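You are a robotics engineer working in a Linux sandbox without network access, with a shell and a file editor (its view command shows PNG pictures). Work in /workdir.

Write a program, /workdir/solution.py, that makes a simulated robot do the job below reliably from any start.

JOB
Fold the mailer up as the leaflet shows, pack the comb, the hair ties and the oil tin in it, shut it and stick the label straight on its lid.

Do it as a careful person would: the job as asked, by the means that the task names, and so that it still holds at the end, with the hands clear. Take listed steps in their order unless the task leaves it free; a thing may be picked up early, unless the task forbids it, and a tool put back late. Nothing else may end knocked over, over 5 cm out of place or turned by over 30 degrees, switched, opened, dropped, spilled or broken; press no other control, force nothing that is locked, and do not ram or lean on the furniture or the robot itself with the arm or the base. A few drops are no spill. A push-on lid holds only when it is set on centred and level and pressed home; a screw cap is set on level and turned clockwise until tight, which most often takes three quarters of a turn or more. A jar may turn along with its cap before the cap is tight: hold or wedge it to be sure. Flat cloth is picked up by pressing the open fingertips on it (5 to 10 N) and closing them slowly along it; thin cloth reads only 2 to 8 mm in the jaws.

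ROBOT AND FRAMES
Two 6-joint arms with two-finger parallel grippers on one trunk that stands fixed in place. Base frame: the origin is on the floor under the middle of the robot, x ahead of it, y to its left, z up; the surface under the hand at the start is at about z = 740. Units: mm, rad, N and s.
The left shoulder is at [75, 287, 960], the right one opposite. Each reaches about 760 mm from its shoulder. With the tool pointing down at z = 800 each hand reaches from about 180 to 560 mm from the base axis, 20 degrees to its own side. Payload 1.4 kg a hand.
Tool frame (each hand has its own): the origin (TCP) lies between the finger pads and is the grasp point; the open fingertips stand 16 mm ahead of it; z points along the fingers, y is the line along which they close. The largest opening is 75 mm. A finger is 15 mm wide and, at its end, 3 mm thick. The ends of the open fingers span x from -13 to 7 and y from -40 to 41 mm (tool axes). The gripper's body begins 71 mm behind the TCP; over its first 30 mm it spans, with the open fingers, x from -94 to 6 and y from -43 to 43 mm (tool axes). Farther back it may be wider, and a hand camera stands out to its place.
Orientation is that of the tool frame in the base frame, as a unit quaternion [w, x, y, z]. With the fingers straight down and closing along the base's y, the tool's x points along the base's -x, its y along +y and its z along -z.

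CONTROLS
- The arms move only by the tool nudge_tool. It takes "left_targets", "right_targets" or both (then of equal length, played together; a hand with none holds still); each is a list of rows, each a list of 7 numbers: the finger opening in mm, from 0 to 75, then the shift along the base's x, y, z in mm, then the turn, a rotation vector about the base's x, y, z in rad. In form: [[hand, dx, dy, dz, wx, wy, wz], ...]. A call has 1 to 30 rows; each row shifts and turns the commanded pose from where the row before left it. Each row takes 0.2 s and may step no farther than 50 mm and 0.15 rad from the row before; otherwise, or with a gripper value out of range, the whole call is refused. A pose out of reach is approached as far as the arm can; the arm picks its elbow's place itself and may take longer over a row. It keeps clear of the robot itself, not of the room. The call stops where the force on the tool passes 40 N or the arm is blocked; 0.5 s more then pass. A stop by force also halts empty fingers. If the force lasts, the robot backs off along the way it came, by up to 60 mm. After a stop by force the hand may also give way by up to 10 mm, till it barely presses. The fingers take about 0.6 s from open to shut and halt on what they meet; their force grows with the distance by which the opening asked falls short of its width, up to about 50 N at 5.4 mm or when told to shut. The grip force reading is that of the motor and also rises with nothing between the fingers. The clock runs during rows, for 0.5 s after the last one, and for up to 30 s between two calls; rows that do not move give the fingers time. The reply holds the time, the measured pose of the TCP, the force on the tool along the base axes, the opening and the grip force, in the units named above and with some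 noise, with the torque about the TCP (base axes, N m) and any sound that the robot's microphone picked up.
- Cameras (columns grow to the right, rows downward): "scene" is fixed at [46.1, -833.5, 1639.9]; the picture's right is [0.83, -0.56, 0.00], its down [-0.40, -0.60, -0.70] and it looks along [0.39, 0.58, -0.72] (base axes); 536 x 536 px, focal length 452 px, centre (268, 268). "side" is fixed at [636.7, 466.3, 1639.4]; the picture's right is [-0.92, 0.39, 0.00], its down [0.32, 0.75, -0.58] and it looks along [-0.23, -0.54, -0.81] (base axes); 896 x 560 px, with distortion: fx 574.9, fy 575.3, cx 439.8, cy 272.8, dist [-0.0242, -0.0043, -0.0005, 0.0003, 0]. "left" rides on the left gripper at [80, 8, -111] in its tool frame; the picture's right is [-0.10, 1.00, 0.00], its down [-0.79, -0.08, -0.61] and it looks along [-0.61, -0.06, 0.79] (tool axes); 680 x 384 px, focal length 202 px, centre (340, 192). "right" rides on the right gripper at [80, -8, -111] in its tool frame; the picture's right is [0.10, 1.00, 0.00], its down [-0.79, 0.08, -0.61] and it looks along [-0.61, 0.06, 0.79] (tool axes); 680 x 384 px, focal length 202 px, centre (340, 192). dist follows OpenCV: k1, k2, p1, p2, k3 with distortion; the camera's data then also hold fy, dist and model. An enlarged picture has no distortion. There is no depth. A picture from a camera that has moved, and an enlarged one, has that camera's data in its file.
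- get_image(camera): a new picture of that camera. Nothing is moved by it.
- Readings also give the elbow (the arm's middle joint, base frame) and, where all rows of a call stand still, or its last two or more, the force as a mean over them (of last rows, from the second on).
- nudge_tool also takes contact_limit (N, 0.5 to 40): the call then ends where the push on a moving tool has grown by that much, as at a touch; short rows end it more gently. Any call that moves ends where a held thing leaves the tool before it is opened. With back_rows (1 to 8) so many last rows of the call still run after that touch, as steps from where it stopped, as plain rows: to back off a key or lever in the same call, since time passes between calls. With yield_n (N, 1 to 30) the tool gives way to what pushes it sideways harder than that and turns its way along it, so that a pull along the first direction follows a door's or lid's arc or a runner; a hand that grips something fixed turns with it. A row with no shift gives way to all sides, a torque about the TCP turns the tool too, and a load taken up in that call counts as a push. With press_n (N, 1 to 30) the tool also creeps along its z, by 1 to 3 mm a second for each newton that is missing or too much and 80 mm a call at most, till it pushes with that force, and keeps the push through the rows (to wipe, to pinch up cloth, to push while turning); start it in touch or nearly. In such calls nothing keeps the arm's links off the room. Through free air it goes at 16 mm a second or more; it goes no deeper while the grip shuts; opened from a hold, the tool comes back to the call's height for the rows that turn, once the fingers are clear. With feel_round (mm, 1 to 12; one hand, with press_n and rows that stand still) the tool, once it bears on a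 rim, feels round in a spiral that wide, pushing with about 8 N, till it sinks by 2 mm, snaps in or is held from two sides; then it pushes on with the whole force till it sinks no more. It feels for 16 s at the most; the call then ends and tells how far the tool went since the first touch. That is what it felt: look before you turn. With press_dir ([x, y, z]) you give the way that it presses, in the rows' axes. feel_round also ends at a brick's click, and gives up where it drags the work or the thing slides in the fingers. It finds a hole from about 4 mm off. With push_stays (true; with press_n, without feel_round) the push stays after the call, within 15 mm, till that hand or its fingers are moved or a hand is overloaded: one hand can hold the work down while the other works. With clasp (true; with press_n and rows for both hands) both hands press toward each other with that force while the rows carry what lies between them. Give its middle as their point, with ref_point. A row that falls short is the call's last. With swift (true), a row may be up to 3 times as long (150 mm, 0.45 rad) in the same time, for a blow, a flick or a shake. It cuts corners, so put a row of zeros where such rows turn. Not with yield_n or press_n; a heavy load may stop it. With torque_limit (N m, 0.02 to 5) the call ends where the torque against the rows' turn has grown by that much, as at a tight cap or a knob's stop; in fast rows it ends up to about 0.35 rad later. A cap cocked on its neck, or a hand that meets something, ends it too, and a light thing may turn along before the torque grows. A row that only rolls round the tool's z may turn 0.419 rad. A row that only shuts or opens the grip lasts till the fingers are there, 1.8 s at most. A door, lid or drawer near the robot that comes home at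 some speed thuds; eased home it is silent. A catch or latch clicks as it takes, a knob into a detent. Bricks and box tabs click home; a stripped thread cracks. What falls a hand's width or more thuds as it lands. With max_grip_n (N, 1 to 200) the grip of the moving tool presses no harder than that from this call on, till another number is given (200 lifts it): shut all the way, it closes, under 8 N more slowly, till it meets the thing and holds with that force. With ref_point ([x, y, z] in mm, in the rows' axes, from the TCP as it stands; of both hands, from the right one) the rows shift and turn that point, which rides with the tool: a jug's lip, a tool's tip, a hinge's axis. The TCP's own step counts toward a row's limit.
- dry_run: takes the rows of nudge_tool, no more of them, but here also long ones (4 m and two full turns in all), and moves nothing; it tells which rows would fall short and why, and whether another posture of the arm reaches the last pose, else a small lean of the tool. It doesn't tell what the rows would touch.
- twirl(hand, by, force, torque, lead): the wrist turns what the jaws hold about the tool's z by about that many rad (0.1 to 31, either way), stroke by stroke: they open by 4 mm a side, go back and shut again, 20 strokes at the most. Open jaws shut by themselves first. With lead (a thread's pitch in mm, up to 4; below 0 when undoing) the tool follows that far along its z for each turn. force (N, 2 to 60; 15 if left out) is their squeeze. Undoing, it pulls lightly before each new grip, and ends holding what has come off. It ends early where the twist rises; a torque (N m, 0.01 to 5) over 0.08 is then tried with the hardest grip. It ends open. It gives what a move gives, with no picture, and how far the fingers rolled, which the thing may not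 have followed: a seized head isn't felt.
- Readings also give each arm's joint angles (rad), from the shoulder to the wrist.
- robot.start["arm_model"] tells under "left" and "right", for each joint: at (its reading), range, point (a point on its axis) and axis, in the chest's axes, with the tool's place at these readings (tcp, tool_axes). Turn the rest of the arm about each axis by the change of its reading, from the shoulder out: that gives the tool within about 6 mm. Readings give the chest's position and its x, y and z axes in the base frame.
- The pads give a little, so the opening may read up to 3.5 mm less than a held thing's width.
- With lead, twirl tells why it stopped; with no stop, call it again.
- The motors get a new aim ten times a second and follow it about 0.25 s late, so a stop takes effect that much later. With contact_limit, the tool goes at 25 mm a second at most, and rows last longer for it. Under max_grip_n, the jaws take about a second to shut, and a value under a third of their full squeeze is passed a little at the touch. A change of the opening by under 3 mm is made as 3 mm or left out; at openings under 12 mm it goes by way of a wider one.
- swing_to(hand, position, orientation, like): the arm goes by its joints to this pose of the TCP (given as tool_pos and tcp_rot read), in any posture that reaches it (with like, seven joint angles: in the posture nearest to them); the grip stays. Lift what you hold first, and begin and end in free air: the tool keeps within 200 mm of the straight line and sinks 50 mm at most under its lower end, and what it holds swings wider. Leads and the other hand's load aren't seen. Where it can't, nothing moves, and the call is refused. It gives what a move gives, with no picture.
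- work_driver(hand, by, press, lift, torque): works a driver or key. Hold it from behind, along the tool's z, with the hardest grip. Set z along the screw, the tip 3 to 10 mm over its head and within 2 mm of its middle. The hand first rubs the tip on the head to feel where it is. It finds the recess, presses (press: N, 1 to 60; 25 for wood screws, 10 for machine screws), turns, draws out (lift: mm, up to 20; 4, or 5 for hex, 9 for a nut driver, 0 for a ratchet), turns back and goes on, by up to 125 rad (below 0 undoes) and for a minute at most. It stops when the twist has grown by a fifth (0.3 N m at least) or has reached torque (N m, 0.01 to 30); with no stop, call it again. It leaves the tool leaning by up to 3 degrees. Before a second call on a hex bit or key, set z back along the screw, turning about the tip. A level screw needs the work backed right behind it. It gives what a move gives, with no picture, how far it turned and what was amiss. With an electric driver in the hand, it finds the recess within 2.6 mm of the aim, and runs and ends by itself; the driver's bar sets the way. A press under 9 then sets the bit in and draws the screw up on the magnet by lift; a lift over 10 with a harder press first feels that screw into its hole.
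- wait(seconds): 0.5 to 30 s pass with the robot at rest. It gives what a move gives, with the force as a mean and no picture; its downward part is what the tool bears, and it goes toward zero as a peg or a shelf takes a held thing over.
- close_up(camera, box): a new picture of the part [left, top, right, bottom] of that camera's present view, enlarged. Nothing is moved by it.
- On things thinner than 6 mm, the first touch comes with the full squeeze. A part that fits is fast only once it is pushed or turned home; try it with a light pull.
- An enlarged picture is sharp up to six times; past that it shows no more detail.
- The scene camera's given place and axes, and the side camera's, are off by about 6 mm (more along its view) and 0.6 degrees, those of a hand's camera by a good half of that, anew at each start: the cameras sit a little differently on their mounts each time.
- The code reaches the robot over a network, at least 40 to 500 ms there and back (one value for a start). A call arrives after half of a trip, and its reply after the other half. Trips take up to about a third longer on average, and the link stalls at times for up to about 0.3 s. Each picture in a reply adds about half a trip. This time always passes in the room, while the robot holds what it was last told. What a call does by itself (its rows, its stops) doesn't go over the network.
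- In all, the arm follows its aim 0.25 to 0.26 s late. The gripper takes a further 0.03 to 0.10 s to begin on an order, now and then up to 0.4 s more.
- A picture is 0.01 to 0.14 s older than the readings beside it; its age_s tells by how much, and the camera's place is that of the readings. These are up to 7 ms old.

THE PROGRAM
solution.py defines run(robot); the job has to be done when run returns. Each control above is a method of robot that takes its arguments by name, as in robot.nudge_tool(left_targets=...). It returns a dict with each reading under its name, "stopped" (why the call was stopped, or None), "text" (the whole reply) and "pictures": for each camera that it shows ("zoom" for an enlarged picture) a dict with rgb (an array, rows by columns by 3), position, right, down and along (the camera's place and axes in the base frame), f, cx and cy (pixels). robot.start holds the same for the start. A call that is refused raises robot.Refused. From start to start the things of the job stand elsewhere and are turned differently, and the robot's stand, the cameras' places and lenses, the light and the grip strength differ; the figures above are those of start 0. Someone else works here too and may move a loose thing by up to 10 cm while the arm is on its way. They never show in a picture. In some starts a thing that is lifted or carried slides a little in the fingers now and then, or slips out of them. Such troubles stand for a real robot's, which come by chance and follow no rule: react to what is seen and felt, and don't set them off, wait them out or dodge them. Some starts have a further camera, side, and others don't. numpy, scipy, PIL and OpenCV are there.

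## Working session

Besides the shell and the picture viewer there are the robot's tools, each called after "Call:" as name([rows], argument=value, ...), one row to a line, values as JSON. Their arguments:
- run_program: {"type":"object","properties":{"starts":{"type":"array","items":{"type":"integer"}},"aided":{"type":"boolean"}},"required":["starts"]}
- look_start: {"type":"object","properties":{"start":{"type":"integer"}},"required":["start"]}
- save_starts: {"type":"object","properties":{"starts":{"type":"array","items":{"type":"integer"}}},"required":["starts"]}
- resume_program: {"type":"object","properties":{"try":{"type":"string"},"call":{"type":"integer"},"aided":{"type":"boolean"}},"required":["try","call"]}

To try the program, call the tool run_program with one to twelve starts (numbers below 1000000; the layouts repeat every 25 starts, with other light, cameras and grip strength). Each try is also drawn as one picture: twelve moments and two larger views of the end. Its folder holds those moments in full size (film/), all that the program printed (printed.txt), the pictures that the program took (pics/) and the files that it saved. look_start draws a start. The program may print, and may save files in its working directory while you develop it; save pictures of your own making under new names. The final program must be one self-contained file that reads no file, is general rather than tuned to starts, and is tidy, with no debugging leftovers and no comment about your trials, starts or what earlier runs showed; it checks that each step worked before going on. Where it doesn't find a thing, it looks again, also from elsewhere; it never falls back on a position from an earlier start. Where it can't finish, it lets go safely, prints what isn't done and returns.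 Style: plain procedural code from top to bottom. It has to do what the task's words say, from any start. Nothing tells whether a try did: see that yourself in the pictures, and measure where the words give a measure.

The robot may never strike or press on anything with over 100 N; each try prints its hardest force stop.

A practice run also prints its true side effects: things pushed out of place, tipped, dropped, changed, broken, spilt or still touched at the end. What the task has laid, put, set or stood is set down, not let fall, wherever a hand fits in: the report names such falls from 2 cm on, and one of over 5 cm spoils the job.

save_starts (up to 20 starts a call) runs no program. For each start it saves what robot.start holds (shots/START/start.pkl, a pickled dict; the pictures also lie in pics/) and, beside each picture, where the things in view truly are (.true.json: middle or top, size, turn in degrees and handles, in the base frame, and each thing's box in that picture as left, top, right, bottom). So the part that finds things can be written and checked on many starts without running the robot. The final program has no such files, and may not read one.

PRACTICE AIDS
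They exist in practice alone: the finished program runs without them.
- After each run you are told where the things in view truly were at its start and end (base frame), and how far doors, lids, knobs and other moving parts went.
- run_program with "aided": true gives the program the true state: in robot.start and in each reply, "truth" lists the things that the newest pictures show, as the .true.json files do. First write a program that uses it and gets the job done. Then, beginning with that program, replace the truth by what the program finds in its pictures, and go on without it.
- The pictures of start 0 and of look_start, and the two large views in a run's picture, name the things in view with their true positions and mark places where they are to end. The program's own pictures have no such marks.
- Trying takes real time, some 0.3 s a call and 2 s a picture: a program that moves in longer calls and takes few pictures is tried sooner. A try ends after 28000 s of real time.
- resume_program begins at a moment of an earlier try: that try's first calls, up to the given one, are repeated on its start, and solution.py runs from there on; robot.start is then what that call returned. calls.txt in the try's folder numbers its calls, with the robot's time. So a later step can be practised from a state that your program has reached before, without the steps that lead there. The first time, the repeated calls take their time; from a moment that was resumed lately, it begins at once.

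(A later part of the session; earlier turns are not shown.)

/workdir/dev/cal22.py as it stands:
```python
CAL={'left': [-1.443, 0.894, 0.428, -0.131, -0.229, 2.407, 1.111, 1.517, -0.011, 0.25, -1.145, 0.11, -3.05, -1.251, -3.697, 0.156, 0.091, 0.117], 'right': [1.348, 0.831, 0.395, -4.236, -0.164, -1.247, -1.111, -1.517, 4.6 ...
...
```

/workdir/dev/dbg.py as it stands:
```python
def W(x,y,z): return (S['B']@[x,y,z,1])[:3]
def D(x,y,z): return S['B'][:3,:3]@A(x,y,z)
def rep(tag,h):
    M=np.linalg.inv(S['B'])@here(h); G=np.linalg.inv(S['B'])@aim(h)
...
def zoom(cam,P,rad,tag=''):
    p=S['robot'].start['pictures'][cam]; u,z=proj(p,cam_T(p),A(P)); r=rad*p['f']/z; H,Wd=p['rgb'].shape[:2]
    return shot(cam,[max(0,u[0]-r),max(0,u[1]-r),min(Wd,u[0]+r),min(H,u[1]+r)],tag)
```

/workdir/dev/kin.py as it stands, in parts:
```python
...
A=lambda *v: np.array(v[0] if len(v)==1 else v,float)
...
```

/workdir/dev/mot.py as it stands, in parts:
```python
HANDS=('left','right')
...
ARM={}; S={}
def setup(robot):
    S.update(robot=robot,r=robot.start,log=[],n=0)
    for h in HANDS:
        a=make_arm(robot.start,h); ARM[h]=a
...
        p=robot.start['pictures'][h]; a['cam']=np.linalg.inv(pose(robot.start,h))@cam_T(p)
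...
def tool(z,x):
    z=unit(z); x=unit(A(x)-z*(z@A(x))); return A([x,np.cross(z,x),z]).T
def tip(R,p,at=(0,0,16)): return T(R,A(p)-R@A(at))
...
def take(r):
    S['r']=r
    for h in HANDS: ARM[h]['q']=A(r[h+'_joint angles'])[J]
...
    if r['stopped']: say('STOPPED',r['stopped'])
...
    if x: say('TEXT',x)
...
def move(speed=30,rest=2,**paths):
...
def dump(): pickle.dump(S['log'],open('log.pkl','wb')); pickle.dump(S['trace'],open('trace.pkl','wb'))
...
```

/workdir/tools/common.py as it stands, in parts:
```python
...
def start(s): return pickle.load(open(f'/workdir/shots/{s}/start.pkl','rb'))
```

```bash
cd /workdir; cat dev/kin.py dev/vis0.py dev/mot.py dev/cal22.py dev/dbg.py dev/e3.py dev/e5.py
```

```text
import numpy as np, cv2, pickle, time
from scipy.spatial.transform import Rotation as Rot
A=lambda *v: np.array(v[0] if len(v)==1 else v,float)
def rot(v): return cv2.Rodrigues(np.asarray(v,float).reshape(3,1))[0]
def rvec(R): return Rot.from_matrix(R).as_rotvec()
def qmat(q): return Rot.from_quat([q[1],q[2],q[3],q[0]]).as_matrix()
def unit(v): v=np.asarray(v,float); return v/np.linalg.norm(v)
def T(R=None,p=(0,0,0)):
    M=np.eye(4)
    if R is not None: M[:3,:3]=R
    M[:3,3]=p; return M
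def Rz(deg): return rot([0,0,np.radians(deg)])
def Ry(deg): return rot([0,np.radians(deg),0])
def Rx(deg): return rot([np.radians(deg),0,0])
DOWN=np.diag([-1.,1,-1])
J=[0,1,3,4,5,6]
def make_arm(start,h):
    m=start['arm_model'][h]; C=A(start['chest position'])
    U,_,V=np.linalg.svd(A(m['tool_axes']).T)
    return dict(at=A(m['at'])[J],lo=A(m['range'])[J,0],hi=A(m['range'])[J,1],pt=A(m['point'])[J]+C,ax=A([unit(m['axis'][j]) for j in J]),tool=T(U@V,A(m['tcp'])+C))
def fk(arm,q,full=False):
    M=np.eye(4); P=[];X=[]
    for i in range(6):
        P.append(M[:3,:3]@arm['pt'][i]+M[:3,3]); X.append(M[:3,:3]@arm['ax'][i])
        R=rot(arm['ax'][i]*(q[i]-arm['at'][i])); M=M@T(R,arm['pt'][i]-R@arm['pt'][i])
    M=M@arm['tool']
    return (M,A(P),A(X)) if full else M
def jac(arm,q):
    M,P,X=fk(arm,q,True)
    return M,np.vstack([np.cross(X,M[:3,3]-P).T,X.T])
def ik(arm,G,q,margin=0.03,n=60):
    q=A(q).copy(); W=A(1,1,1,200,200,200)
    for _ in range(n):
        M,Jm=jac(arm,q); e=np.r_[G[:3,3]-M[:3,3],rvec(G[:3,:3]@M[:3,:3].T)]*W
        if np.linalg.norm(e)<0.2: break
        Jw=Jm*W[:,None]; d=np.linalg.solve(Jw.T@Jw+25*np.eye(6),Jw.T@e)
        q=np.clip(q+d*min(1,0.4/np.abs(d).max()),arm['lo']+margin,arm['hi']-margin)
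    return q,np.linalg.norm(e)
def pose(r,h): return T(qmat(r[h+'_tcp_rot']),r[h+'_tool_pos'])
HALF=[(0,297),(63,297),(76,292),(82,283),(83.2,275),(83.2,239),(88,239),(88,231),(144,212),(144,174),(134,157),(119,139),(105,130),(88,126),(88,124),(96,124),(96,122),(127,120),(150.5,106),(150.5,67),(146,62),(146,60.5),(165,60.5),(165,58),(234.5,53),(234.5,-53),(165,-58),(165,-60.5),(146,-60.5),(146,-62),(150.5,-67),(150.5,-106),(127,-120),(96,-122),(96,-124),(10,-124),(7,-117),(0,-114)]
OUT=A(HALF+[(-x,y) for x,y in HALF[-2:0:-1]])
def cam_T(p): return T(A([p['right'],p['down'],p['along']]).T,p['position'])
def proj(p,C,P):
    d=(P-C[:3,3])@C[:3,:3]; z=np.maximum(d[...,2],1e-3)
    return np.stack([p['cx']+p['f']*d[...,0]/z,p['cy']+p['f']*d[...,1]/z],-1),d[...,2]
def samp(img,uv):
    return cv2.remap(img,(uv[...,0]-0.5).astype('f4'),(uv[...,1]-0.5).astype('f4'),cv2.INTER_LINEAR,borderMode=cv2.BORDER_REPLICATE)
def outline_pts(step=4):
    P=[];N=[]
    for a,b in zip(OUT,np.roll(OUT,-1,0)):
        L=np.linalg.norm(b-a)
        if L<9: continue
        t=(b-a)/L
        for s in np.arange(2.5,L-2,step): P.append(a+t*s); N.append([-t[1],t[0]])
    return np.c_[P,np.full(len(P),3.)],np.c_[N,np.zeros(len(N))]
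def fit_cam(p,C,ranges=(25,12,6,3,3)):
    """camera pose in the mailer frame"""
    rgb=p['rgb'].astype('f4'); H,W=rgb.shape[:2]
    P,N=outline_pts()
    for rg in ranges:
        uv,z=proj(p,C,P); uv2,_=proj(p,C,P+N*0.5)
        tv,_=proj(p,C,P+np.cross([0,0,1],N)*0.5); t=tv-uv; t/=np.linalg.norm(t,axis=1)[:,None]+1e-9
        n=np.c_[t[:,1],-t[:,0]]; n*=np.sign(((uv2-uv)*n).sum(1))[:,None]
        s=np.arange(-rg-3,rg+3.1,0.5)
        prof=samp(rgb,uv[:,None]+n[:,None]*s[None,:,None])
        B=prof[...,2]; g=B[:,:-4]-B[:,4:]; sc=s[2:-2]
        ins=np.roll(prof,3,1)[:,2:-2]; outs=np.roll(prof,-5,1)[:,2:-2]
        good=(ins[...,0]>ins[...,1]*1.08)&(ins[...,2]>0.55*ins[...,0])&(outs[...,2]<0.6*outs[...,0])
        g=np.where(good,g,0); k=g.argmax(1); i=np.arange(len(k))
        ok=(z>20)&(uv[:,0]>3)&(uv[:,0]<W-3)&(uv[:,1]>3)&(uv[:,1]<H-3)&(g[i,k]>15)&(k>2)&(k<len(sc)-3)
        G=B[:,:-4]-B[:,4:]; kk=np.clip(k,2,len(sc)-3); w=np.maximum(np.stack([G[i,kk+j] for j in(-2,-1,0,1,2)],1)-0.5*G[i,kk][:,None],0)
        off=sc[kk]+(w*A(-1,-.5,0,.5,1)).sum(1)/(w.sum(1)+1e-6)
        tgt=uv+n*off[:,None]
        from scipy.optimize import least_squares
        def res(x):
            return ((proj(p,C@T(rot(x[3:]/200),x[:3]),P[ok])[0]-tgt[ok])*n[ok]).sum(1)
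        r=least_squares(res,np.zeros(6),loss='cauchy',f_scale=max(0.5,rg/6)); C=C@T(rot(r.x[3:]/200),r.x[:3])
    return C,ok.sum(),np.median(np.abs(r.fun)),P[ok],r.fun
HANDS=('left','right')
BIAS=np.radians([0.1,-0.1,-0.25,0.05,0.08,0.08])
def band(a,q):
    M,P,X=fk(a,q,True)
    mass=[(1,(P[1]+P[2])/2,1.5),(2,(P[2]+P[3])/2,1.0),(3,(P[3]+P[4])/2,0.45),(4,P[5],0.4),(5,(M@[-35,0,-100,1])[:3],0.7)]
    load=A([abs(sum(m*(X[j,1]*(p-P[j])[0]-X[j,0]*(p-P[j])[1]) for k,p,m in mass if k>=j)) for j in range(6)])*0.00981
    return np.radians(A(0.3,0.3,0.35,0.72,0.55,0.55)+A(0,0.11,0.11,0.22,0.1,0)*load)
ARM={}; S={}
def setup(robot):
    S.update(robot=robot,r=robot.start,log=[],n=0)
    for h in HANDS:
        a=make_arm(robot.start,h); ARM[h]=a
        a.update(cmd=pose(robot.start,h),q=a['at'].copy(),qd=a['at'].copy(),lead=np.zeros(6),w=75.,cal=np.zeros(NCAL),extra=np.zeros(6))
        p=robot.start['pictures'][h]; a['cam']=np.linalg.inv(pose(robot.start,h))@cam_T(p)
NCAL=18
PLAY=np.radians([0.14,0.07,0.05,0.05,0.12,0.05])
def true_fk(h,q,cal=None):
    a=ARM[h]; c=a['cal'] if cal is None else cal; R=rot(np.radians(c[9:12])); o=a['pt'][0]
    return T(R,o-R@o+c[6:9])@fk(a,q+np.radians(c[:6]))
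def mount(h,cal=None):
    c=ARM[h]['cal'] if cal is None else cal
    return ARM[h]['cam']@T(rot(np.radians(c[15:18])),c[12:15])
def seen_q(h,p):
    a=ARM[h]
    return ik(a,cam_T(p)@np.linalg.inv(a['cam']),a['q'],-0.1)[0]-PLAY*a['lead']
def calibrate(views,B):
    from scipy.optimize import least_squares
    prior=np.r_[[2.5]*6,5,5,5,.7,.7,.7,3,3,3,.35,.35,.35]
    def res(x):
        Bx=B@T(Rz(x[2]),(x[0],x[1],0)); cal=dict(left=x[3:21],right=x[21:]); out=[x[3:]/np.r_[prior,prior]]
        for h,q,C in views:
            a=true_fk(h,q,cal[h]); b=Bx@C@np.linalg.inv(mount(h,cal[h]))
            out.append(np.r_[(a[:3,3]-b[:3,3])/0.8,np.degrees(rvec(a[:3,:3]@b[:3,:3].T))/0.2])
        return np.concatenate(out)
    r=least_squares(res,np.r_[0,0,0,ARM['left']['cal'],ARM['right']['cal']],loss='soft_l1',f_scale=2); x=r.x
    ARM['left']['cal'],ARM['right']['cal']=x[3:21],x[21:]
    say('cal',x[:3],x[3:21],x[21:],np.sqrt(np.mean(r.fun[36:]**2)))
    return B@T(Rz(x[2]),(x[0],x[1],0))
def trim(*hs,tol=1.2,n=3):
    for _ in range(n):
        bad=[h for h in hs if gap(here(h),aim(h))[0]>tol]
        if not bad: return
        for h in bad:
            a=ARM[h]; e=a['qd']-a['q']; big=np.abs(e)>np.radians([0.08,0.1,0.1,0.2,0.25,0.4])
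            same=e*a['lead']>0
            a['extra']=np.where(big,np.where(same,a['extra']+0.8*e,0),a['extra']); a['lead']=np.where(big,np.sign(e),a['lead'])
        play({h:[ARM[h]['qd']] for h in bad},2)
def tool(z,x):
    z=unit(z); x=unit(A(x)-z*(z@A(x))); return A([x,np.cross(z,x),z]).T
def tip(R,p,at=(0,0,16)): return T(R,A(p)-R@A(at))
def angles():
    return {t['name'][7:]:t['now'] for t in S['r'].get('truth',[]) if 'now' in t and abs(t['now'])>0}
def true_ik(h,G,q):
    a=ARM[h]
    for _ in range(2):
        q,e=ik(a,G@np.linalg.inv(true_fk(h,q))@fk(a,q),q,0.04)
    return q,e
def here(h): return true_fk(h,ARM[h]['q'])
def aim(h): return true_fk(h,ARM[h]['qd'])
def take(r):
    S['r']=r
    for h in HANDS: ARM[h]['q']=A(r[h+'_joint angles'])[J]
    S.setdefault('trace',[]).append({h:(ARM[h]['q'].copy(),ARM[h]['qd'].copy(),ARM[h]['lead'].copy(),ARM[h]['extra'].copy(),r[h+'_ft_force'],r[h+'_torque']) for h in HANDS})
    if r['stopped']: say('STOPPED',r['stopped'])
    x=[l for l in r['text'].split('\n') if not l.startswith(('clock','left_','right_','chest','left joints','right joints','truth'))]
    if x: say('TEXT',x)
def say(*a):
    with open('out.txt','a') as f: print('%.0f'%S['r']['clock'],*[np.round(x,1) if isinstance(x,(np.ndarray,float)) else x for x in a],file=f)
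def mix(Ma,Mb,t):
    return T(rot(rvec(Mb[:3,:3]@Ma[:3,:3].T)*t)@Ma[:3,:3],Ma[:3,3]+(Mb[:3,3]-Ma[:3,3])*t)
def gap(Ma,Mb): return np.linalg.norm(Ma[:3,3]-Mb[:3,3]),np.linalg.norm(rvec(Mb[:3,:3]@Ma[:3,:3].T))
def play(qs,rest=2,**kw):
    """qs: hand -> list of joint vectors"""
    n=max(len(v) for v in qs.values()); rows={h:[] for h in qs}
    for i in range(n+rest):
        steps={}
        for h,v in qs.items():
            a=ARM[h]; q=v[min(i,len(v)-1)]
            a['extra']*=np.exp(-np.abs(q-a['qd'])/0.03)
            b=band(a,q); a['lead']=np.clip(a['lead']+8*(q-a['qd'])/b,-1,1); a['qd']=q
            G=fk(a,q+a['lead']*b+BIAS+a['extra']); c=a['cmd']; a['cmd']=G
            steps[h]=np.r_[G[:3,3]-c[:3,3],rvec(G[:3,:3]@c[:3,:3].T)]
        k=int(max(max(np.linalg.norm(s[:3])/49,np.linalg.norm(s[3:])/0.147) for s in steps.values()))+1
        for h,s in steps.items(): rows[h]+=[[float(ARM[h]['w']),*map(float,s/k)]]*k
    for i in range(0,len(rows[h]),30):
        take(S['robot'].nudge_tool(**{h+'_targets':v[i:i+30] for h,v in rows.items()},**kw))
def move(speed=30,rest=2,**paths):
    paths={h:[aim(h)]+(p if isinstance(p,list) else [p]) for h,p in paths.items()}
    qs={h:[] for h in paths}; m=max(len(p) for p in paths.values())
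    for p in paths.values(): p+=[p[-1]]*(m-len(p))
    for i in range(m-1):
        n=int(max(max(gap(p[i],p[i+1])[0]/speed,gap(p[i],p[i+1])[1]/min(0.12,speed*0.006)) for p in paths.values()))+1
        for h,p in paths.items():
            for k in range(n):
                q,e=true_ik(h,mix(p[i],p[i+1],(k+1)/n),qs[h][-1] if qs[h] else ARM[h]['qd']); qs[h].append(q)
            if e>2: say('IK short',h,e,p[i+1][:3,3],np.degrees(q))
    play(qs,rest)
def grip(rest=3,**w):
    for h,v in w.items(): ARM[h]['w']=v
    play({h:[ARM[h]['qd']] for h in w},rest)
def shot(cam,box=None,tag=''):
    r=S['robot'].close_up(camera=cam,box=[int(v) for v in box]) if box is not None else S['robot'].get_image(camera=cam)
    p=r['pictures']['zoom' if box is not None else cam]
    S['log'].append(dict(cam=cam,tag=tag,p=p,r={k:v for k,v in S['r'].items() if k.startswith(('left_','right_','clock'))},truth=r.get('truth'),lead={h:ARM[h]['lead'].copy() for h in HANDS}))
    return p
def dump(): pickle.dump(S['log'],open('log.pkl','wb')); pickle.dump(S['trace'],open('trace.pkl','wb'))
np.set_printoptions(suppress=True,linewidth=200,precision=1)
CAL={'left': [-1.443, 0.894, 0.428, -0.131, -0.229, 2.407, 1.111, 1.517, -0.011, 0.25, -1.145, 0.11, -3.05, -1.251, -3.697, 0.156, 0.091, 0.117], 'right': [1.348, 0.831, 0.395, -4.236, -0.164, -1.247, -1.111, -1.517, 4.627, -0.195, -0.676, 0.102, 0.797, 1.324, 5.583, 0.112, 0.198, 0.084]}
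B0=A([[0.3907, 0.92052, 0.0, 319.90088], [-0.92052, 0.3907, 0.0, 3.24493], [0.0, 0.0, 1.0, 740.0], [0.0, 0.0, 0.0, 1.0]])
def W(x,y,z): return (S['B']@[x,y,z,1])[:3]
def D(x,y,z): return S['B'][:3,:3]@A(x,y,z)
def rep(tag,h):
    M=np.linalg.inv(S['B'])@here(h); G=np.linalg.inv(S['B'])@aim(h)
    say(tag,h,'tip',(M@[*S.get('at',(0,0,16)),1])[:3],'aim',(G@[*S.get('at',(0,0,16)),1])[:3],'F',S['B'][:3,:3].T@A(S['r'][h+'_ft_force']),'dq',np.degrees(ARM[h]['q']-ARM[h]['qd']),angles())
def zoom(cam,P,rad,tag=''):
    p=S['robot'].start['pictures'][cam]; u,z=proj(p,cam_T(p),A(P)); r=rad*p['f']/z; H,Wd=p['rgb'].shape[:2]
    return shot(cam,[max(0,u[0]-r),max(0,u[1]-r),min(Wd,u[0]+r),min(H,u[1]+r)],tag)
def run(robot):
    setup(robot)
    park={'left':T(DOWN,(300,420,980)),'right':T(DOWN,(260,-420,980))}
    move(left=park['left'])
    for h,s in(('right',-1),('left',1)):
        for R,p in [(DOWN,(400,0,900)),(DOWN,(400,0,820)),(DOWN,(400,0,900)),(Rz(-45*s)@DOWN,(350,-30*s,860)),(Rz(-90*s)@DOWN,(330,-60*s,860)),(Rz(-130*s)@DOWN,(400,-60*s,840)),(Rz(-45*s)@DOWN,(350,-30*s,860)),
                    (Ry(-30)@DOWN,(420,0,830)),(Rz(-60*s)@Ry(-40)@DOWN,(350,30*s,820)),(Rx(-40*s)@DOWN,(350,0,830)),(Rz(-60*s)@Rx(30*s)@DOWN,(350,0,860)),(Rz(30*s)@DOWN,(380,100*s,860)),(Rz(60*s)@DOWN,(330,130*s,860)),(Rz(-20*s)@Ry(-20)@DOWN,(480,70*s,880)),(Rz(-90*s)@DOWN,(330,180*s,860)),(Rz(-90*s)@Ry(-40)@DOWN,(400,160*s,840))]:
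            G=T(R,p); move(rest=5,**{h:G}); M=here(h)
            say(h,M[:3,3]-G[:3,3],np.degrees(ARM[h]['q']-ARM[h]['qd'])); shot(h,tag='cal')
        move(**{h:park[h]})
    move(left=T(Rz(-90)@Ry(-45)@DOWN,(350,130,1000)),right=T(DOWN,(350,-100,960)),rest=4)
    for w in (75,0):
        grip(right=w)
        shot('left',(230,20,480,260),'g')
    move(right=T(Rz(90)@DOWN,(350,-60,960)),rest=4)
    for w in (0,75):
        grip(right=w)
        shot('left',(230,20,480,260),'g')
    shot('right',(250,130,430,260),'g')
    dump()
def run(robot):
    setup(robot); S['B']=B0
    for h in HANDS: ARM[h]['cal']=A(CAL[h]); ARM[h]['w']=0
    Rl=tool(D(0.6,0.2,-1),D(0,-1,0))
    tilt=8
    R=tool(D(-np.sin(np.radians(tilt)),0,-np.cos(np.radians(tilt))),D(0,-1,0))
    P=lambda x,z: tip(R,W(x+2,85,z))
    move(left=tip(Rl,W(-20,0,40)),right=P(160,50),rest=4)
    move(speed=10,left=tip(Rl,W(-20,0,8))); move(speed=5,left=tip(Rl,W(-20,0,-18))); rep('hold','left')
    move(speed=10,right=P(158,15))
    move(speed=8,right=P(156,-4)); rep('down','right')
    move(speed=4,right=P(124,-2)); rep('push','right')
    for x,z in ((124,6),(124,14),(122,22),(118,30),(112,30)):
        move(speed=2,right=P(x,z)); rep('lift','right')
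    for x,z in ((108,32),(98,35),(88,35),(78,30),(68,25),(60,15)):
        move(speed=5,right=P(x,z)); rep('bend','right')
        move(speed=10,right=P(150,z)); rep('free','right')
        zoom('scene',W(120,90,20),90)
        move(speed=10,right=P(150,10));  move(speed=10,right=P(125,14))
    move(speed=10,right=P(150,10))
    for k in range(3): take(robot.wait(seconds=10)); rep('wait','right')
    dump()
```

View /workdir/start0/pics/000_side.png

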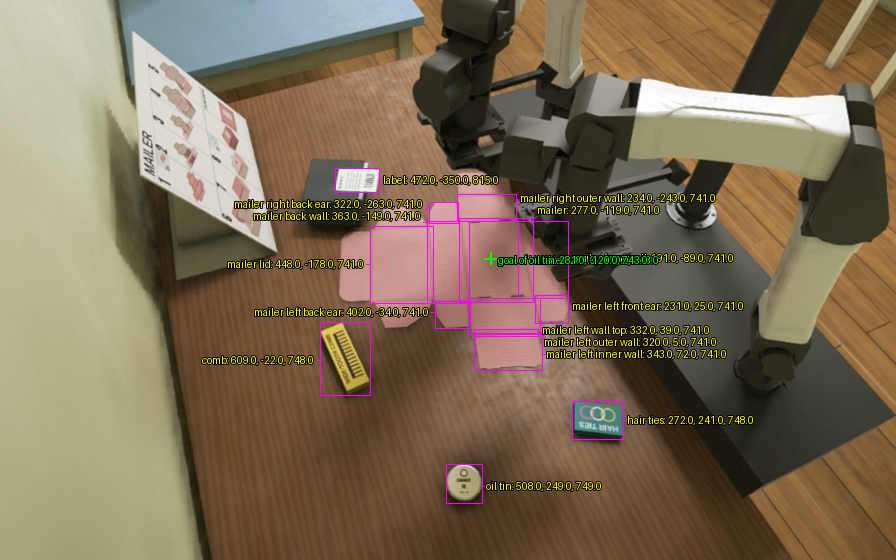

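View /workdir/runs/004_start11/pics/006_zoom.png

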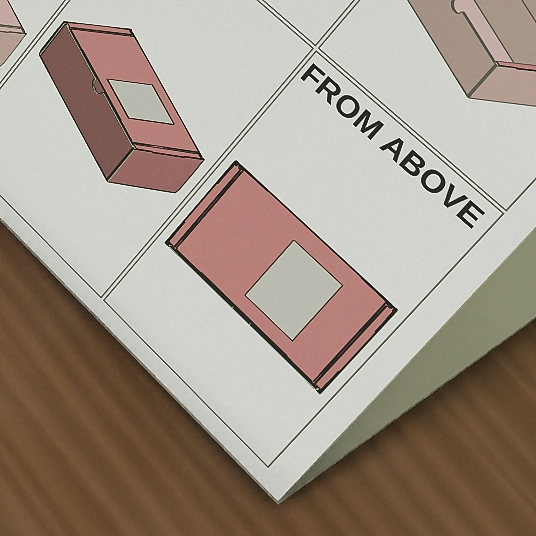

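```bash
cd /workdir; ls runs; ls runs/004_start11/pics; cat start0/pics/000_side.true.json 2>/dev/null | head -c 6000; ls start0/pics shots/22 shots/22/pics
```

```text
003_start11
004_start11
005_start22
006_start22
007_start22
008_start22
009_start22
010_start22
011_start22
011_start6
012_start22
013_start22
014_start22
015_start22
000_left.json
000_left.png
000_right.json
000_right.png
000_scene.json
000_scene.png
000_side.json
000_side.png
001_zoom.json
001_zoom.png
002_zoom.json
002_zoom.png
003_zoom.json
003_zoom.png
004_zoom.json
004_zoom.png
005_zoom.json
005_zoom.png
006_zoom.json
006_zoom.png
007_zoom.json
007_zoom.png
008_zoom.json
008_zoom.png
shots/22:
pics
start.pkl

shots/22/pics:
000_left.json
000_left.png
000_left.true.json
000_right.json
000_right.png
000_right.true.json
000_scene.json
000_scene.png
000_scene.true.json
000_side.json
000_side.png
000_side.true.json

start0/pics:
000_left.json
000_left.png
000_right.json
000_right.png
000_scene.json
000_scene.png
000_side.json
000_side.png
```

```bash
cd /workdir; cat tools/common.py tools/mont.py; python3 -c "
import json
d=json.load(open('shots/22/pics/000_side.true.json'))
for t in (d if isinstance(d,list) else d.get('things',d)): print(t)
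"; python3 tools/mont.py view/a.png 3 536 runs/004_start11/pics/00[1-6]_zoom.png
```

```text
import json,pickle,glob,numpy as np,cv2
def truth(s):
    T={}
    for f in glob.glob(f'/workdir/shots/{s}/pics/*.true.json'):
        for t in json.load(open(f))['things']: T[t['name']]=t
    return T
def start(s): return pickle.load(open(f'/workdir/shots/{s}/start.pkl','rb'))
import sys,cv2,numpy as np
out=sys.argv[1]; cols=int(sys.argv[2]); w=int(sys.argv[3]); fs=sys.argv[4:]
ims=[cv2.imread(f) for f in fs]
h=max(int(round(w*i.shape[0]/i.shape[1])) for i in ims)
L=[]
for f,i in zip(fs,ims):
    r=cv2.resize(i,(w,int(round(w*i.shape[0]/i.shape[1]))),interpolation=cv2.INTER_AREA if i.shape[1]>w else cv2.INTER_CUBIC)
    c=np.zeros((h,w,3),np.uint8); c[:r.shape[0]]=r
    t=f.split('/')[-1].rsplit('.',1)[0]
    cv2.putText(c,t,(4,16),0,0.5,(0,0,0),3);cv2.putText(c,t,(4,16),0,0.5,(0,255,255),1)
    L.append(c)
while len(L)%cols: L.append(L[0]*0)
cv2.imwrite(out,np.vstack([np.hstack(L[i:i+cols]) for i in range(0,len(L),cols)]))
{'name': 'mailer', 'centre': [313.0, -4.0, 741.0], 'size': [196.0, 118.0, 3.0], 'yaw': -68.0, 'tilt': 0, 'foot_top_z': [740.0, 743.0], 'box': [470, 265, 536, 354]}
{'name': 'comb', 'centre': [619.0, 320.0, 748.0], 'size': [125.0, 40.0, 16.0], 'yaw': 14.0, 'tilt': 0, 'foot_top_z': [740.0, 756.0], 'box': [234, 354, 311, 392]}
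{'name': 'mailer inside', 'top': [317.0, -2.0, 743.0], 'size': [152.0, 91.0], 'yaw': -68.0}
{'name': 'hair ties', 'centre': [435.0, 397.0, 748.0], 'size': [75.0, 48.0, 16.0], 'yaw': 43.0, 'tilt': 0, 'foot_top_z': [740.0, 756.0], 'box': [309, 436, 361, 481]}
{'name': 'oil tin', 'centre': [360.0, 240.0, 749.0], 'size': [52.0, 52.0, 18.0], 'yaw': -49.0, 'tilt': 0, 'foot_top_z': [740.0, 758.0], 'box': [408, 382, 439, 414]}
{'name': 'label', 'centre': [412.0, -304.0, 815.0], 'size': [60.0, 80.0, 0.0], 'yaw': -96.0, 'tilt': 0, 'foot_top_z': [815.0, 816.0]}
{'name': 'mailer front wall', 'centre': [228.0, -37.0, 741.0], 'moves': 'turns', 'axis': [-0.37, 0.93, 0.0], 'pivot': [258.0, -25.0, 741.0], 'now': 0.0, 'shut_open': [90.0, 0.0], 'box': [534, 275, 571, 354]}
{'name': 'mailer left inner wall', 'centre': [239.0, 184.0, 741.0], 'handles': [[230.0, 207.0, 741.0]], 'moves': 'turns', 'axis': [0.93, 0.37, 0.0], 'pivot': [251.0, 155.0, 741.0], 'now': 0.0, 'shut_open': [90.0, 0.0], 'box': [469, 382, 534, 424]}
{'name': 'mailer left back ear', 'centre': [352.0, 142.0, 741.0], 'handles': [[341.0, 160.0, 741.0]], 'moves': 'turns', 'axis': [0.93, 0.37, 0.0], 'pivot': [364.0, 119.0, 741.0], 'now': 0.0, 'shut_open': [90.0, 0.0], 'box': [441, 343, 469, 373]}
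{'name': 'mailer left wall top', 'centre': [252.0, 152.0, 741.0], 'moves': 'turns', 'axis': [0.93, 0.37, 0.0], 'pivot': [253.0, 148.0, 741.0], 'now': 0.0, 'shut_open': [90.0, 0.0], 'box': [470, 380, 534, 388]}
{'name': 'mailer right front ear', 'centre': [274.0, -149.0, 741.0], 'handles': [[285.0, -167.0, 741.0]], 'moves': 'turns', 'axis': [-0.93, -0.37, 0.0], 'pivot': [262.0, -126.0, 741.0], 'now': -0.0, 'shut_open': [90.0, 0.0]}
{'name': 'mailer left outer wall', 'centre': [265.0, 118.0, 741.0], 'moves': 'turns', 'axis': [0.93, 0.37, 0.0], 'pivot': [277.0, 88.0, 741.0], 'now': -0.0, 'shut_open': [90.0, 0.0], 'box': [467, 348, 537, 387]}
{'name': 'mailer left front ear', 'centre': [185.0, 76.0, 741.0], 'handles': [[181.0, 97.0, 741.0]], 'moves': 'turns', 'axis': [0.93, 0.37, 0.0], 'pivot': [193.0, 51.0, 741.0], 'now': -0.0, 'shut_open': [90.0, 0.0], 'box': [537, 352, 570, 381]}
{'name': 'mailer right outer wall', 'centre': [362.0, -125.0, 741.0], 'moves': 'turns', 'axis': [-0.93, -0.37, 0.0], 'pivot': [349.0, -95.0, 741.0], 'now': -0.0, 'shut_open': [90.0, 0.0], 'box': [476, 257, 513, 268]}
{'name': 'mailer left lid wing', 'centre': [442.0, 167.0, 741.0], 'handles': [[444.0, 193.0, 741.0]], 'moves': 'turns', 'axis': [0.93, 0.37, 0.0], 'pivot': [448.0, 144.0, 741.0], 'now': 0.0, 'shut_open': [90.0, 0.0], 'box': [379, 336, 419, 364]}
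{'name': 'mailer back wall', 'centre': [399.0, 30.0, 741.0], 'moves': 'turns', 'axis': [0.37, -0.93, 0.0], 'pivot': [368.0, 18.0, 741.0], 'now': -0.0, 'shut_open': [90.0, 0.0], 'box': [441, 263, 476, 347]}
```

View /workdir/view/a.png

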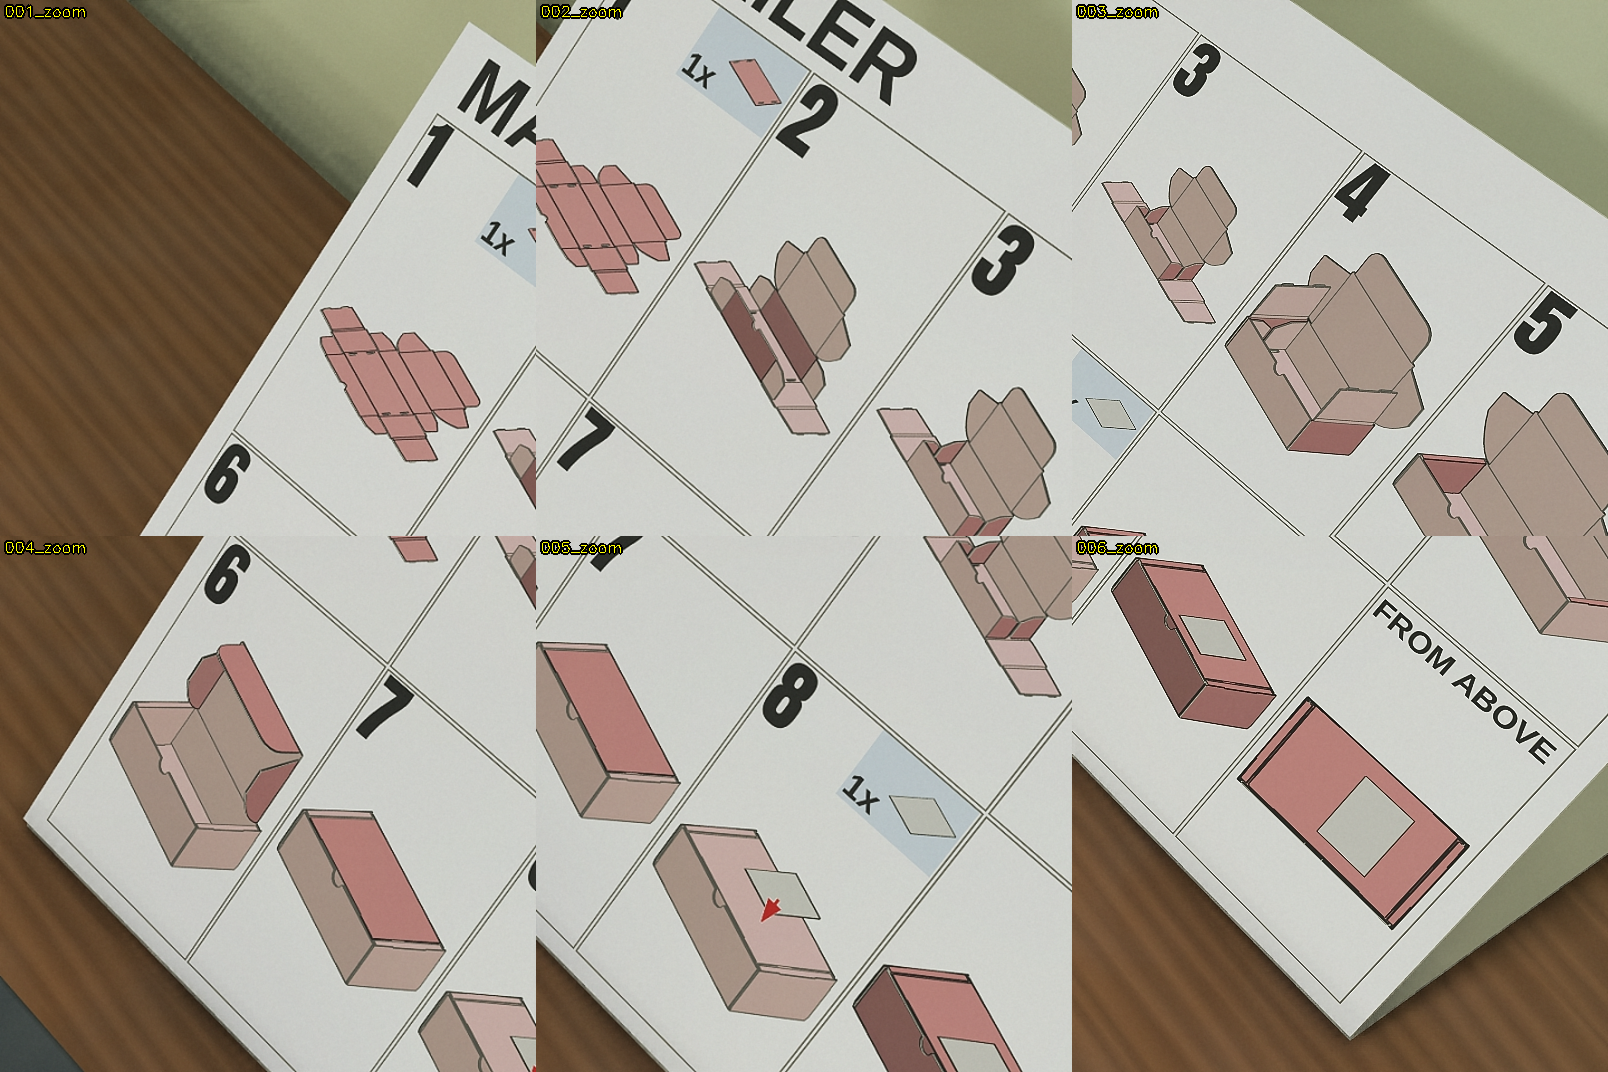

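```bash
cd /workdir; cat runs/015_start22/out.txt | cut -c1-420 | head -12; cat dev/e7.py | head -30; cat tools/mk.sh
python3 -c "
import cv2,numpy as np
src=np.float32([(237,161),(397,309),(320,392),(166,243)]); dst=np.float32([(-100,60.5),(100,60.5),(100,-60.5),(-100,-60.5)])
H=cv2.getPerspectiveTransform(src,dst); p=cv2.perspectiveTransform(np.float32([[(295,240),(342,286),(294,341),(245,295)]]),H)[0]; print(p,p.mean(0))"
```

```text
4 TEXT ["left hand out of reach, approached as far as the arm can: row 2 (row 2: the arm would meet the robot's body; short by 8.0 mm and 0.0 rad)"]
5 TEXT ["left hand out of reach, approached as far as the arm can: row 1 (row 1: the arm would meet the robot's body; short by 4.0 mm and 0.0 rad)"]
5 hold left tip [-19.6  -0.7  33.6] aim [-20.1   0.  -18. ] F [-0.6  1.2  1. ] dq [ -0.1 -12.3  -0.8  13.1  -0.2  -0.2] {}
9 down right tip [157.9  83.7  -0.7] aim [158.   84.9  -4. ] F [ 1.6 -0.1  4.8] dq [ 0.  -0.1 -0.6  1.1 -0.  -0.1] {}
12 push right tip [124.8  86.3   0.3] aim [125.9  84.9  -2. ] F [-0.3 -2.6  0.5] dq [ 0.2 -0.1 -0.5  0.4  0.2 -0.1] {'left front ear': 0.1}
14 lift right tip [124.8  84.7   6. ] aim [126.  85.   6.] F [ 0.4 -0.1 -1.6] dq [ 0.2  0.1 -0.3  0.3  0.2 -0.1] {'left front ear': 0.1}
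16 lift right tip [125.2  84.3  13.5] aim [126.  85.  14.] F [ 0.3 -0.4 -1.9] dq [ 0.2  0.1 -0.1  0.2  0.2 -0.1] {'left front ear': 0.1}
18 lift right tip [124.4  84.6  22.5] aim [124.  85.  22.] F [-0.8 -0.6 -1.8] dq [ 0.   0.1 -0.2  0.4  0.2  0.1] {'left front ear': 0.1}
20 lift right tip [120.8  85.3  30. ] aim [120.  85.  30.] F [ 0.7  0.3 -1.4] dq [-0.1  0.2 -0.4  0.3  0.2  0.2] {'left front ear': 0.1}
22 lift right tip [113.9  86.2  32.2] aim [113.9  84.9  30. ] F [-0.  -1.6 -0.2] dq [ 0.1  0.  -0.6  0.5  0.2  0.1] {'left front ear': 0.1}
23 bend right tip [109.3  86.1  32.8] aim [109.9  84.9  32. ] F [-0.8  1.2 -2. ] dq [ 0.1  0.1 -0.4  0.2  0.2  0.3] {'left front ear': 0.1}
25 free right tip [153.5  83.1  32.1] aim [152.  85.  32.] F [-0.5  3.2 -0.9] dq [-0.1  0.1 -0.1  0.5  0.3 -0.1] {'left front ear': 0.1}
def run(robot):
    setup(robot); S['B']=B0
    for h in HANDS: ARM[h]['cal']=A(CAL[h]); ARM[h]['w']=0
    def dry(h,G):
        c=ARM[h]['cmd']; d=G[:3,3]-c[:3,3]; v=rvec(G[:3,:3]@c[:3,:3].T); n=30
        r=robot.dry_run(**{h+'_targets':[[0,*(d/n),*(v/n)]]*n}); say(d/n,r['text'][:500],[k for k in r if k!='text'])
    move(left=T(DOWN,(350,100,850)),right=T(DOWN,(350,-200,850)),rest=4)
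    dry('right',T(DOWN,(350,100,850)))
    move(left=T(Rz(-90)@DOWN,(350,100,850)),right=T(Rz(90)@DOWN,(350,-200,850)),rest=4)
    dry('right',T(Rz(90)@DOWN,(350,100,850)))
    move(left=T(Rx(-30)@DOWN,(350,100,850)),right=T(Rx(30)@DOWN,(350,-200,850)),rest=4)
    dry('right',T(Rx(30)@DOWN,(350,100,850)))
    move(left=T(DOWN,(350,100,850)),right=T(DOWN,(350,-200,850)),rest=4)
    dry('right',T(DOWN,(50,-200,850)))
    dry('right',T(DOWN,(350,-200,550)))
    move(right=T(DOWN,(350,60,850)),speed=20); rep('near','right')
    move(right=T(DOWN,(350,-200,850)),speed=20); rep('back','right')
    move(right=T(DOWN,(350,-120,770)),speed=20); rep('low','right')
    move(right=T(DOWN,(350,-120,725)),speed=8); rep('press','right')
    move(right=T(DOWN,(350,-120,725)),speed=8); rep('press','right')
    move(right=T(DOWN,(350,-120,800)),speed=8); rep('up','right')
    dump()
cd /workdir; cat "$@" > solution.py; python3 -m py_compile solution.py
[[ -9.825372  40.422363]
 [ 50.151756  38.707893]
 [ 51.584    -40.12852 ]
 [-10.459015 -40.97387 ]] [20.362843  -0.4930334]
```

```bash
cd /workdir; python3 -c "
import sys; sys.path.insert(0,'tools')
from common import *
s=start(22)
np.set_printoptions(suppress=True,precision=3,linewidth=200)
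for h in ('left','right'):
    m=s['arm_model'][h]
    for k in m: print(h,k,np.array(m[k]).tolist())
print(s['text'][:300])
"; python3 tools/mont.py view/a.png 2 800 shots/22/pics/000_side.png shots/22/pics/000_scene.png shots/22/pics/000_left.png shots/22/pics/000_right.png
```

```text
left at [0.22235, 0.15254, 0.0, 1.764, 1.22173, 1.57045, 0.21677]
left range [[-2.58309, 3.01942], [-1.53589, 2.05949], [0.0, 0.0], [0.03491, 3.05433], [-1.53589, 1.53589], [0.03491, 3.10669], [-2.05949, 2.05949]]
left point [[60.0, 300.0, -40.9], [79.5, 295.6, 0.0], [79.5, 295.6, 0.0], [118.6, 286.7, 260.9], [363.3, 231.4, 234.4], [402.1, 222.7, 160.5], [363.7, 231.4, 125.1]]
left axis [[0.0, 0.0, -1.0], [0.2205, 0.9754, 0.0], [0.0, 0.0, 0.0], [0.2205, 0.9754, 0.0], [0.2205, 0.9754, 0.0], [0.9754, -0.2205, 0.0034], [-0.0033, 0.0011, 1.0]]
left slides [False, False, False, False, False, False, False]
left tcp [320.1, 231.5, -6.1]
left tool_axes [[-1.0, 0.0056, -0.0033], [0.0056, 1.0, -0.0011], [0.0033, -0.0011, -1.0]]
right at [0.80634, 0.35867, 0.0, 1.50063, 1.27741, 1.57341, 0.79343]
right range [[-2.58309, 3.01942], [-1.53589, 2.05949], [0.0, 0.0], [0.03491, 3.05433], [-1.53589, 1.53589], [0.03491, 3.10669], [-2.05949, 2.05949]]
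right point [[60.0, -300.0, -40.9], [73.8, -285.5, 0.0], [73.8, -285.5, 0.0], [138.0, -218.7, 247.2], [312.3, -36.8, 235.1], [340.0, -8.1, 161.2], [312.8, -36.5, 125.8]]
right axis [[0.0, 0.0, 1.0], [-0.7217, 0.6922, 0.0], [0.0, 0.0, 0.0], [-0.7217, 0.6922, 0.0], [-0.7217, 0.6922, 0.0], [-0.6922, -0.7217, -0.005], [0.0053, 0.0018, -1.0]]
right slides [False, False, False, False, False, False, False]
right tcp [269.5, -36.9, -5.5]
right tool_axes [[-0.9999, -0.0129, -0.0053], [-0.0129, 0.9999, 0.0017], [0.0053, 0.0018, -1.0]]
clock: 0.0
left_tool_pos: [320.1, 231.4, 954.0]
left_tcp_rot: [0.002, 0.003, 1.0, -0.001]
left_ft_force: [0.1, -0.5, 0.1]
left_torque: [-0.01, -0.01, 0.02]
left_width: 75.1
left_finger_force: 0.0
left_joint angles: [0.222, 0.152, 0.0, 1.765, 1.222, 1.571, 0.216]
left_elbow: [119.1, 287.1, 1220.9]
ri
```

View /workdir/view/a.png

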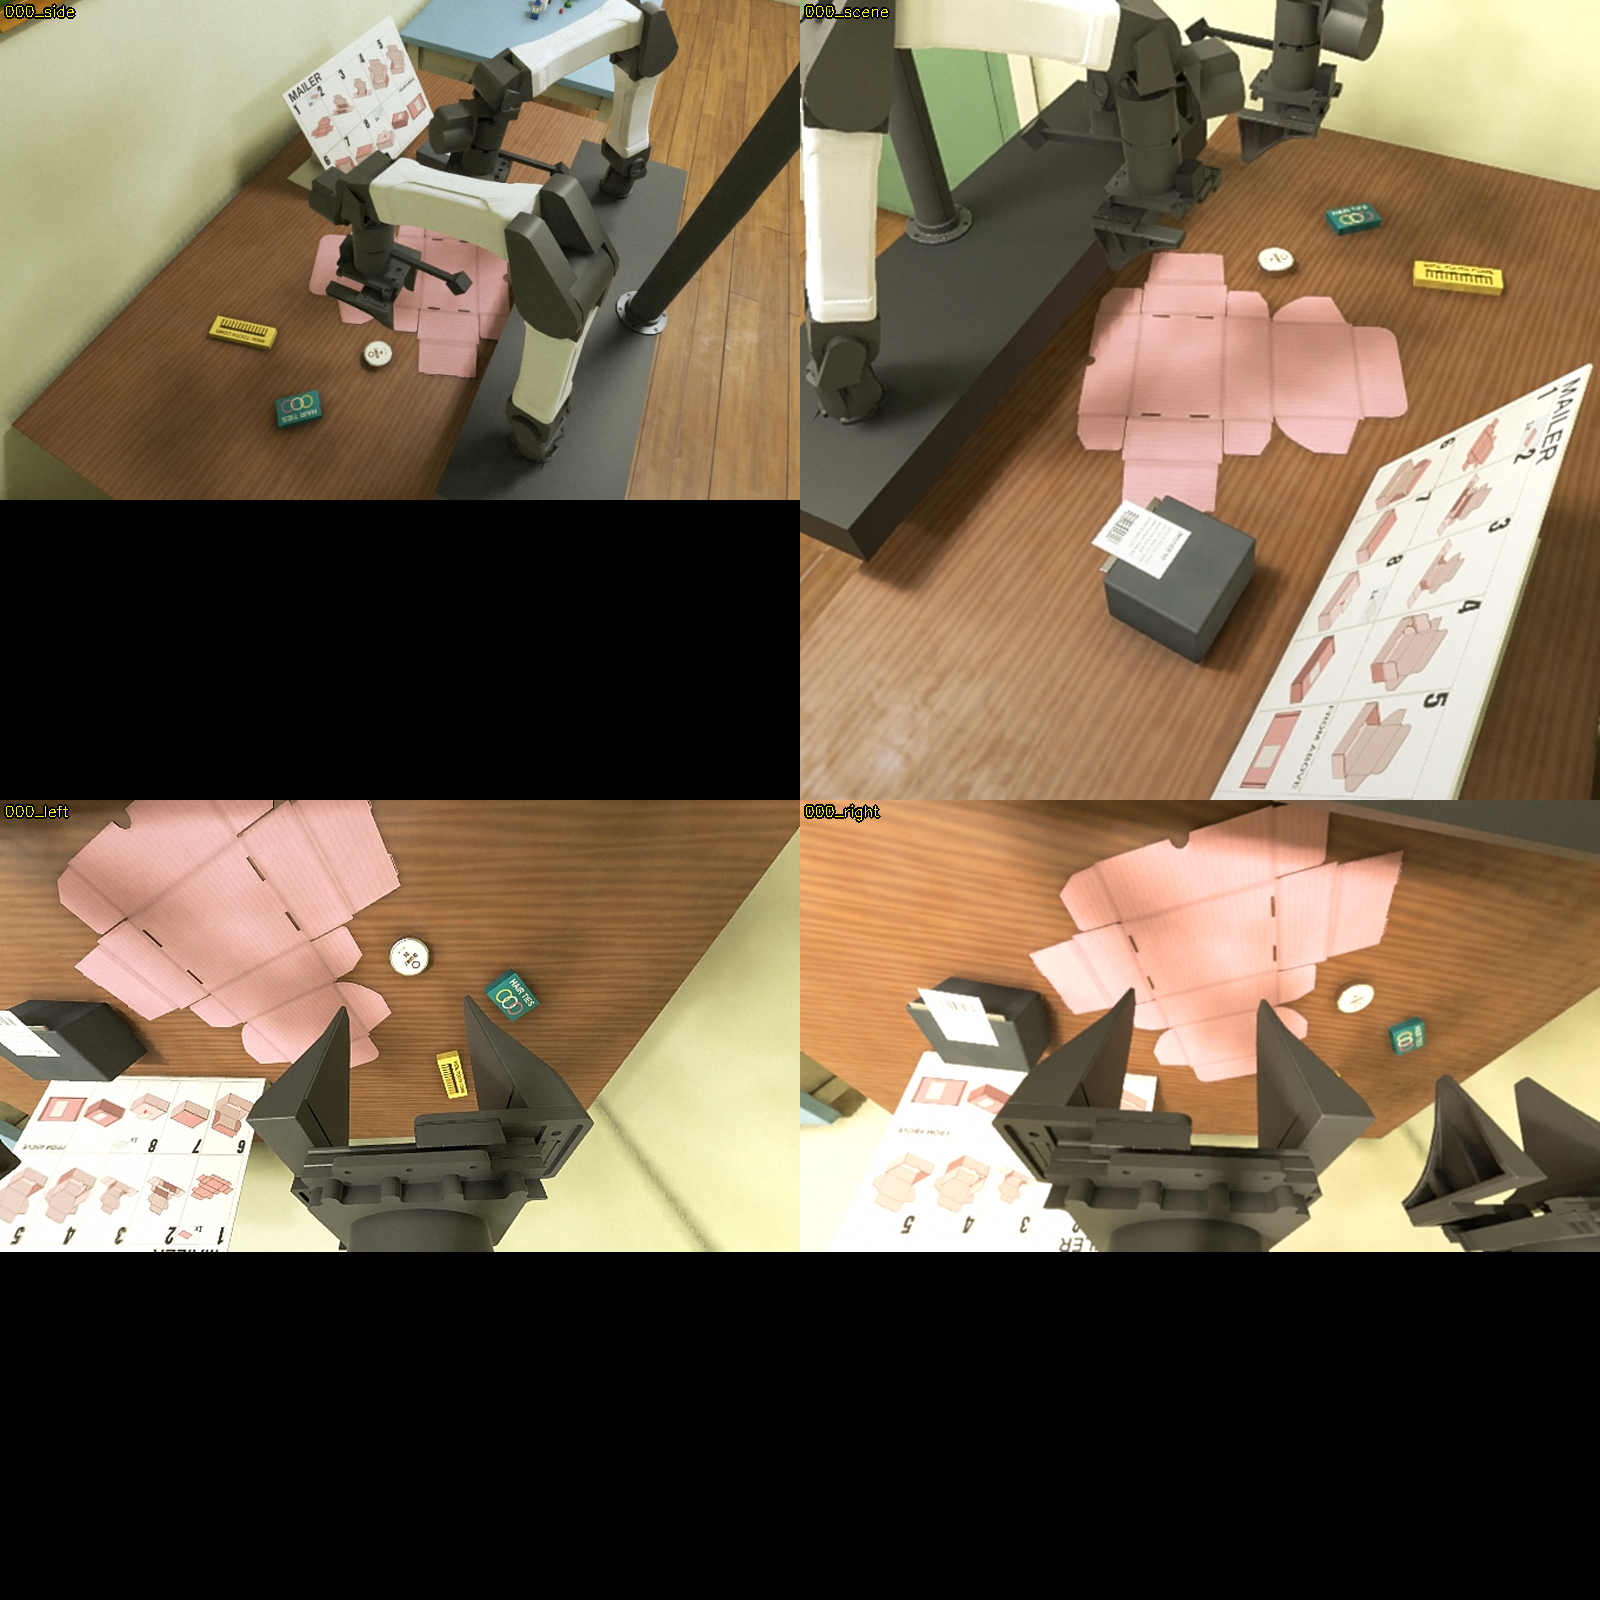

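```bash
cd /workdir; cat > dev/e5.py <<'E'
def run(robot):
    setup(robot); S['B']=B0
    for h in HANDS: ARM[h]['cal']=A(CAL[h]); ARM[h]['w']=0
    Rl=tool(D(0.45,0,-1),D(-1,0,0))
    tilt=10
    R=tool(D(-np.sin(np.radians(tilt)),0,-np.cos(np.radians(tilt))),D(0,-1,0))
    P=lambda x,z: tip(R,W(x+2,85,z))
    move(left=tip(Rl,W(-70,0,40)),right=P(160,50),rest=4)
    move(speed=10,left=tip(Rl,W(-70,0,8))); move(speed=5,left=tip(Rl,W(-70,0,-18))); rep('hold','left')
    move(speed=10,right=P(158,15))
    move(speed=8,right=P(156,-4)); rep('down','right')
    move(speed=4,right=P(124,-2)); rep('push','right')
    for x,z in ((124,6),(124,14),(122,22),(118,30),(112,30)):
        move(speed=2,right=P(x,z)); rep('lift','right')
    for x,z in ((108,32),(98,35),(88,35),(78,30),(68,25),(60,15)):
        move(speed=5,right=P(x,z)); rep('bend','right')
        move(speed=10,right=P(150,z)); rep('free','right')
        move(speed=10,right=P(150,10));  move(speed=10,right=P(125,14))
    move(speed=10,right=P(150,10))
    zoom('scene',W(120,90,20),120)
    for k in range(3): take(robot.wait(seconds=10)); rep('wait','right')
    dump()
E
sh tools/mk.sh dev/kin.py dev/vis0.py dev/mot.py dev/cal22.py dev/dbg.py dev/e5.py
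```

```text
(no output)
```

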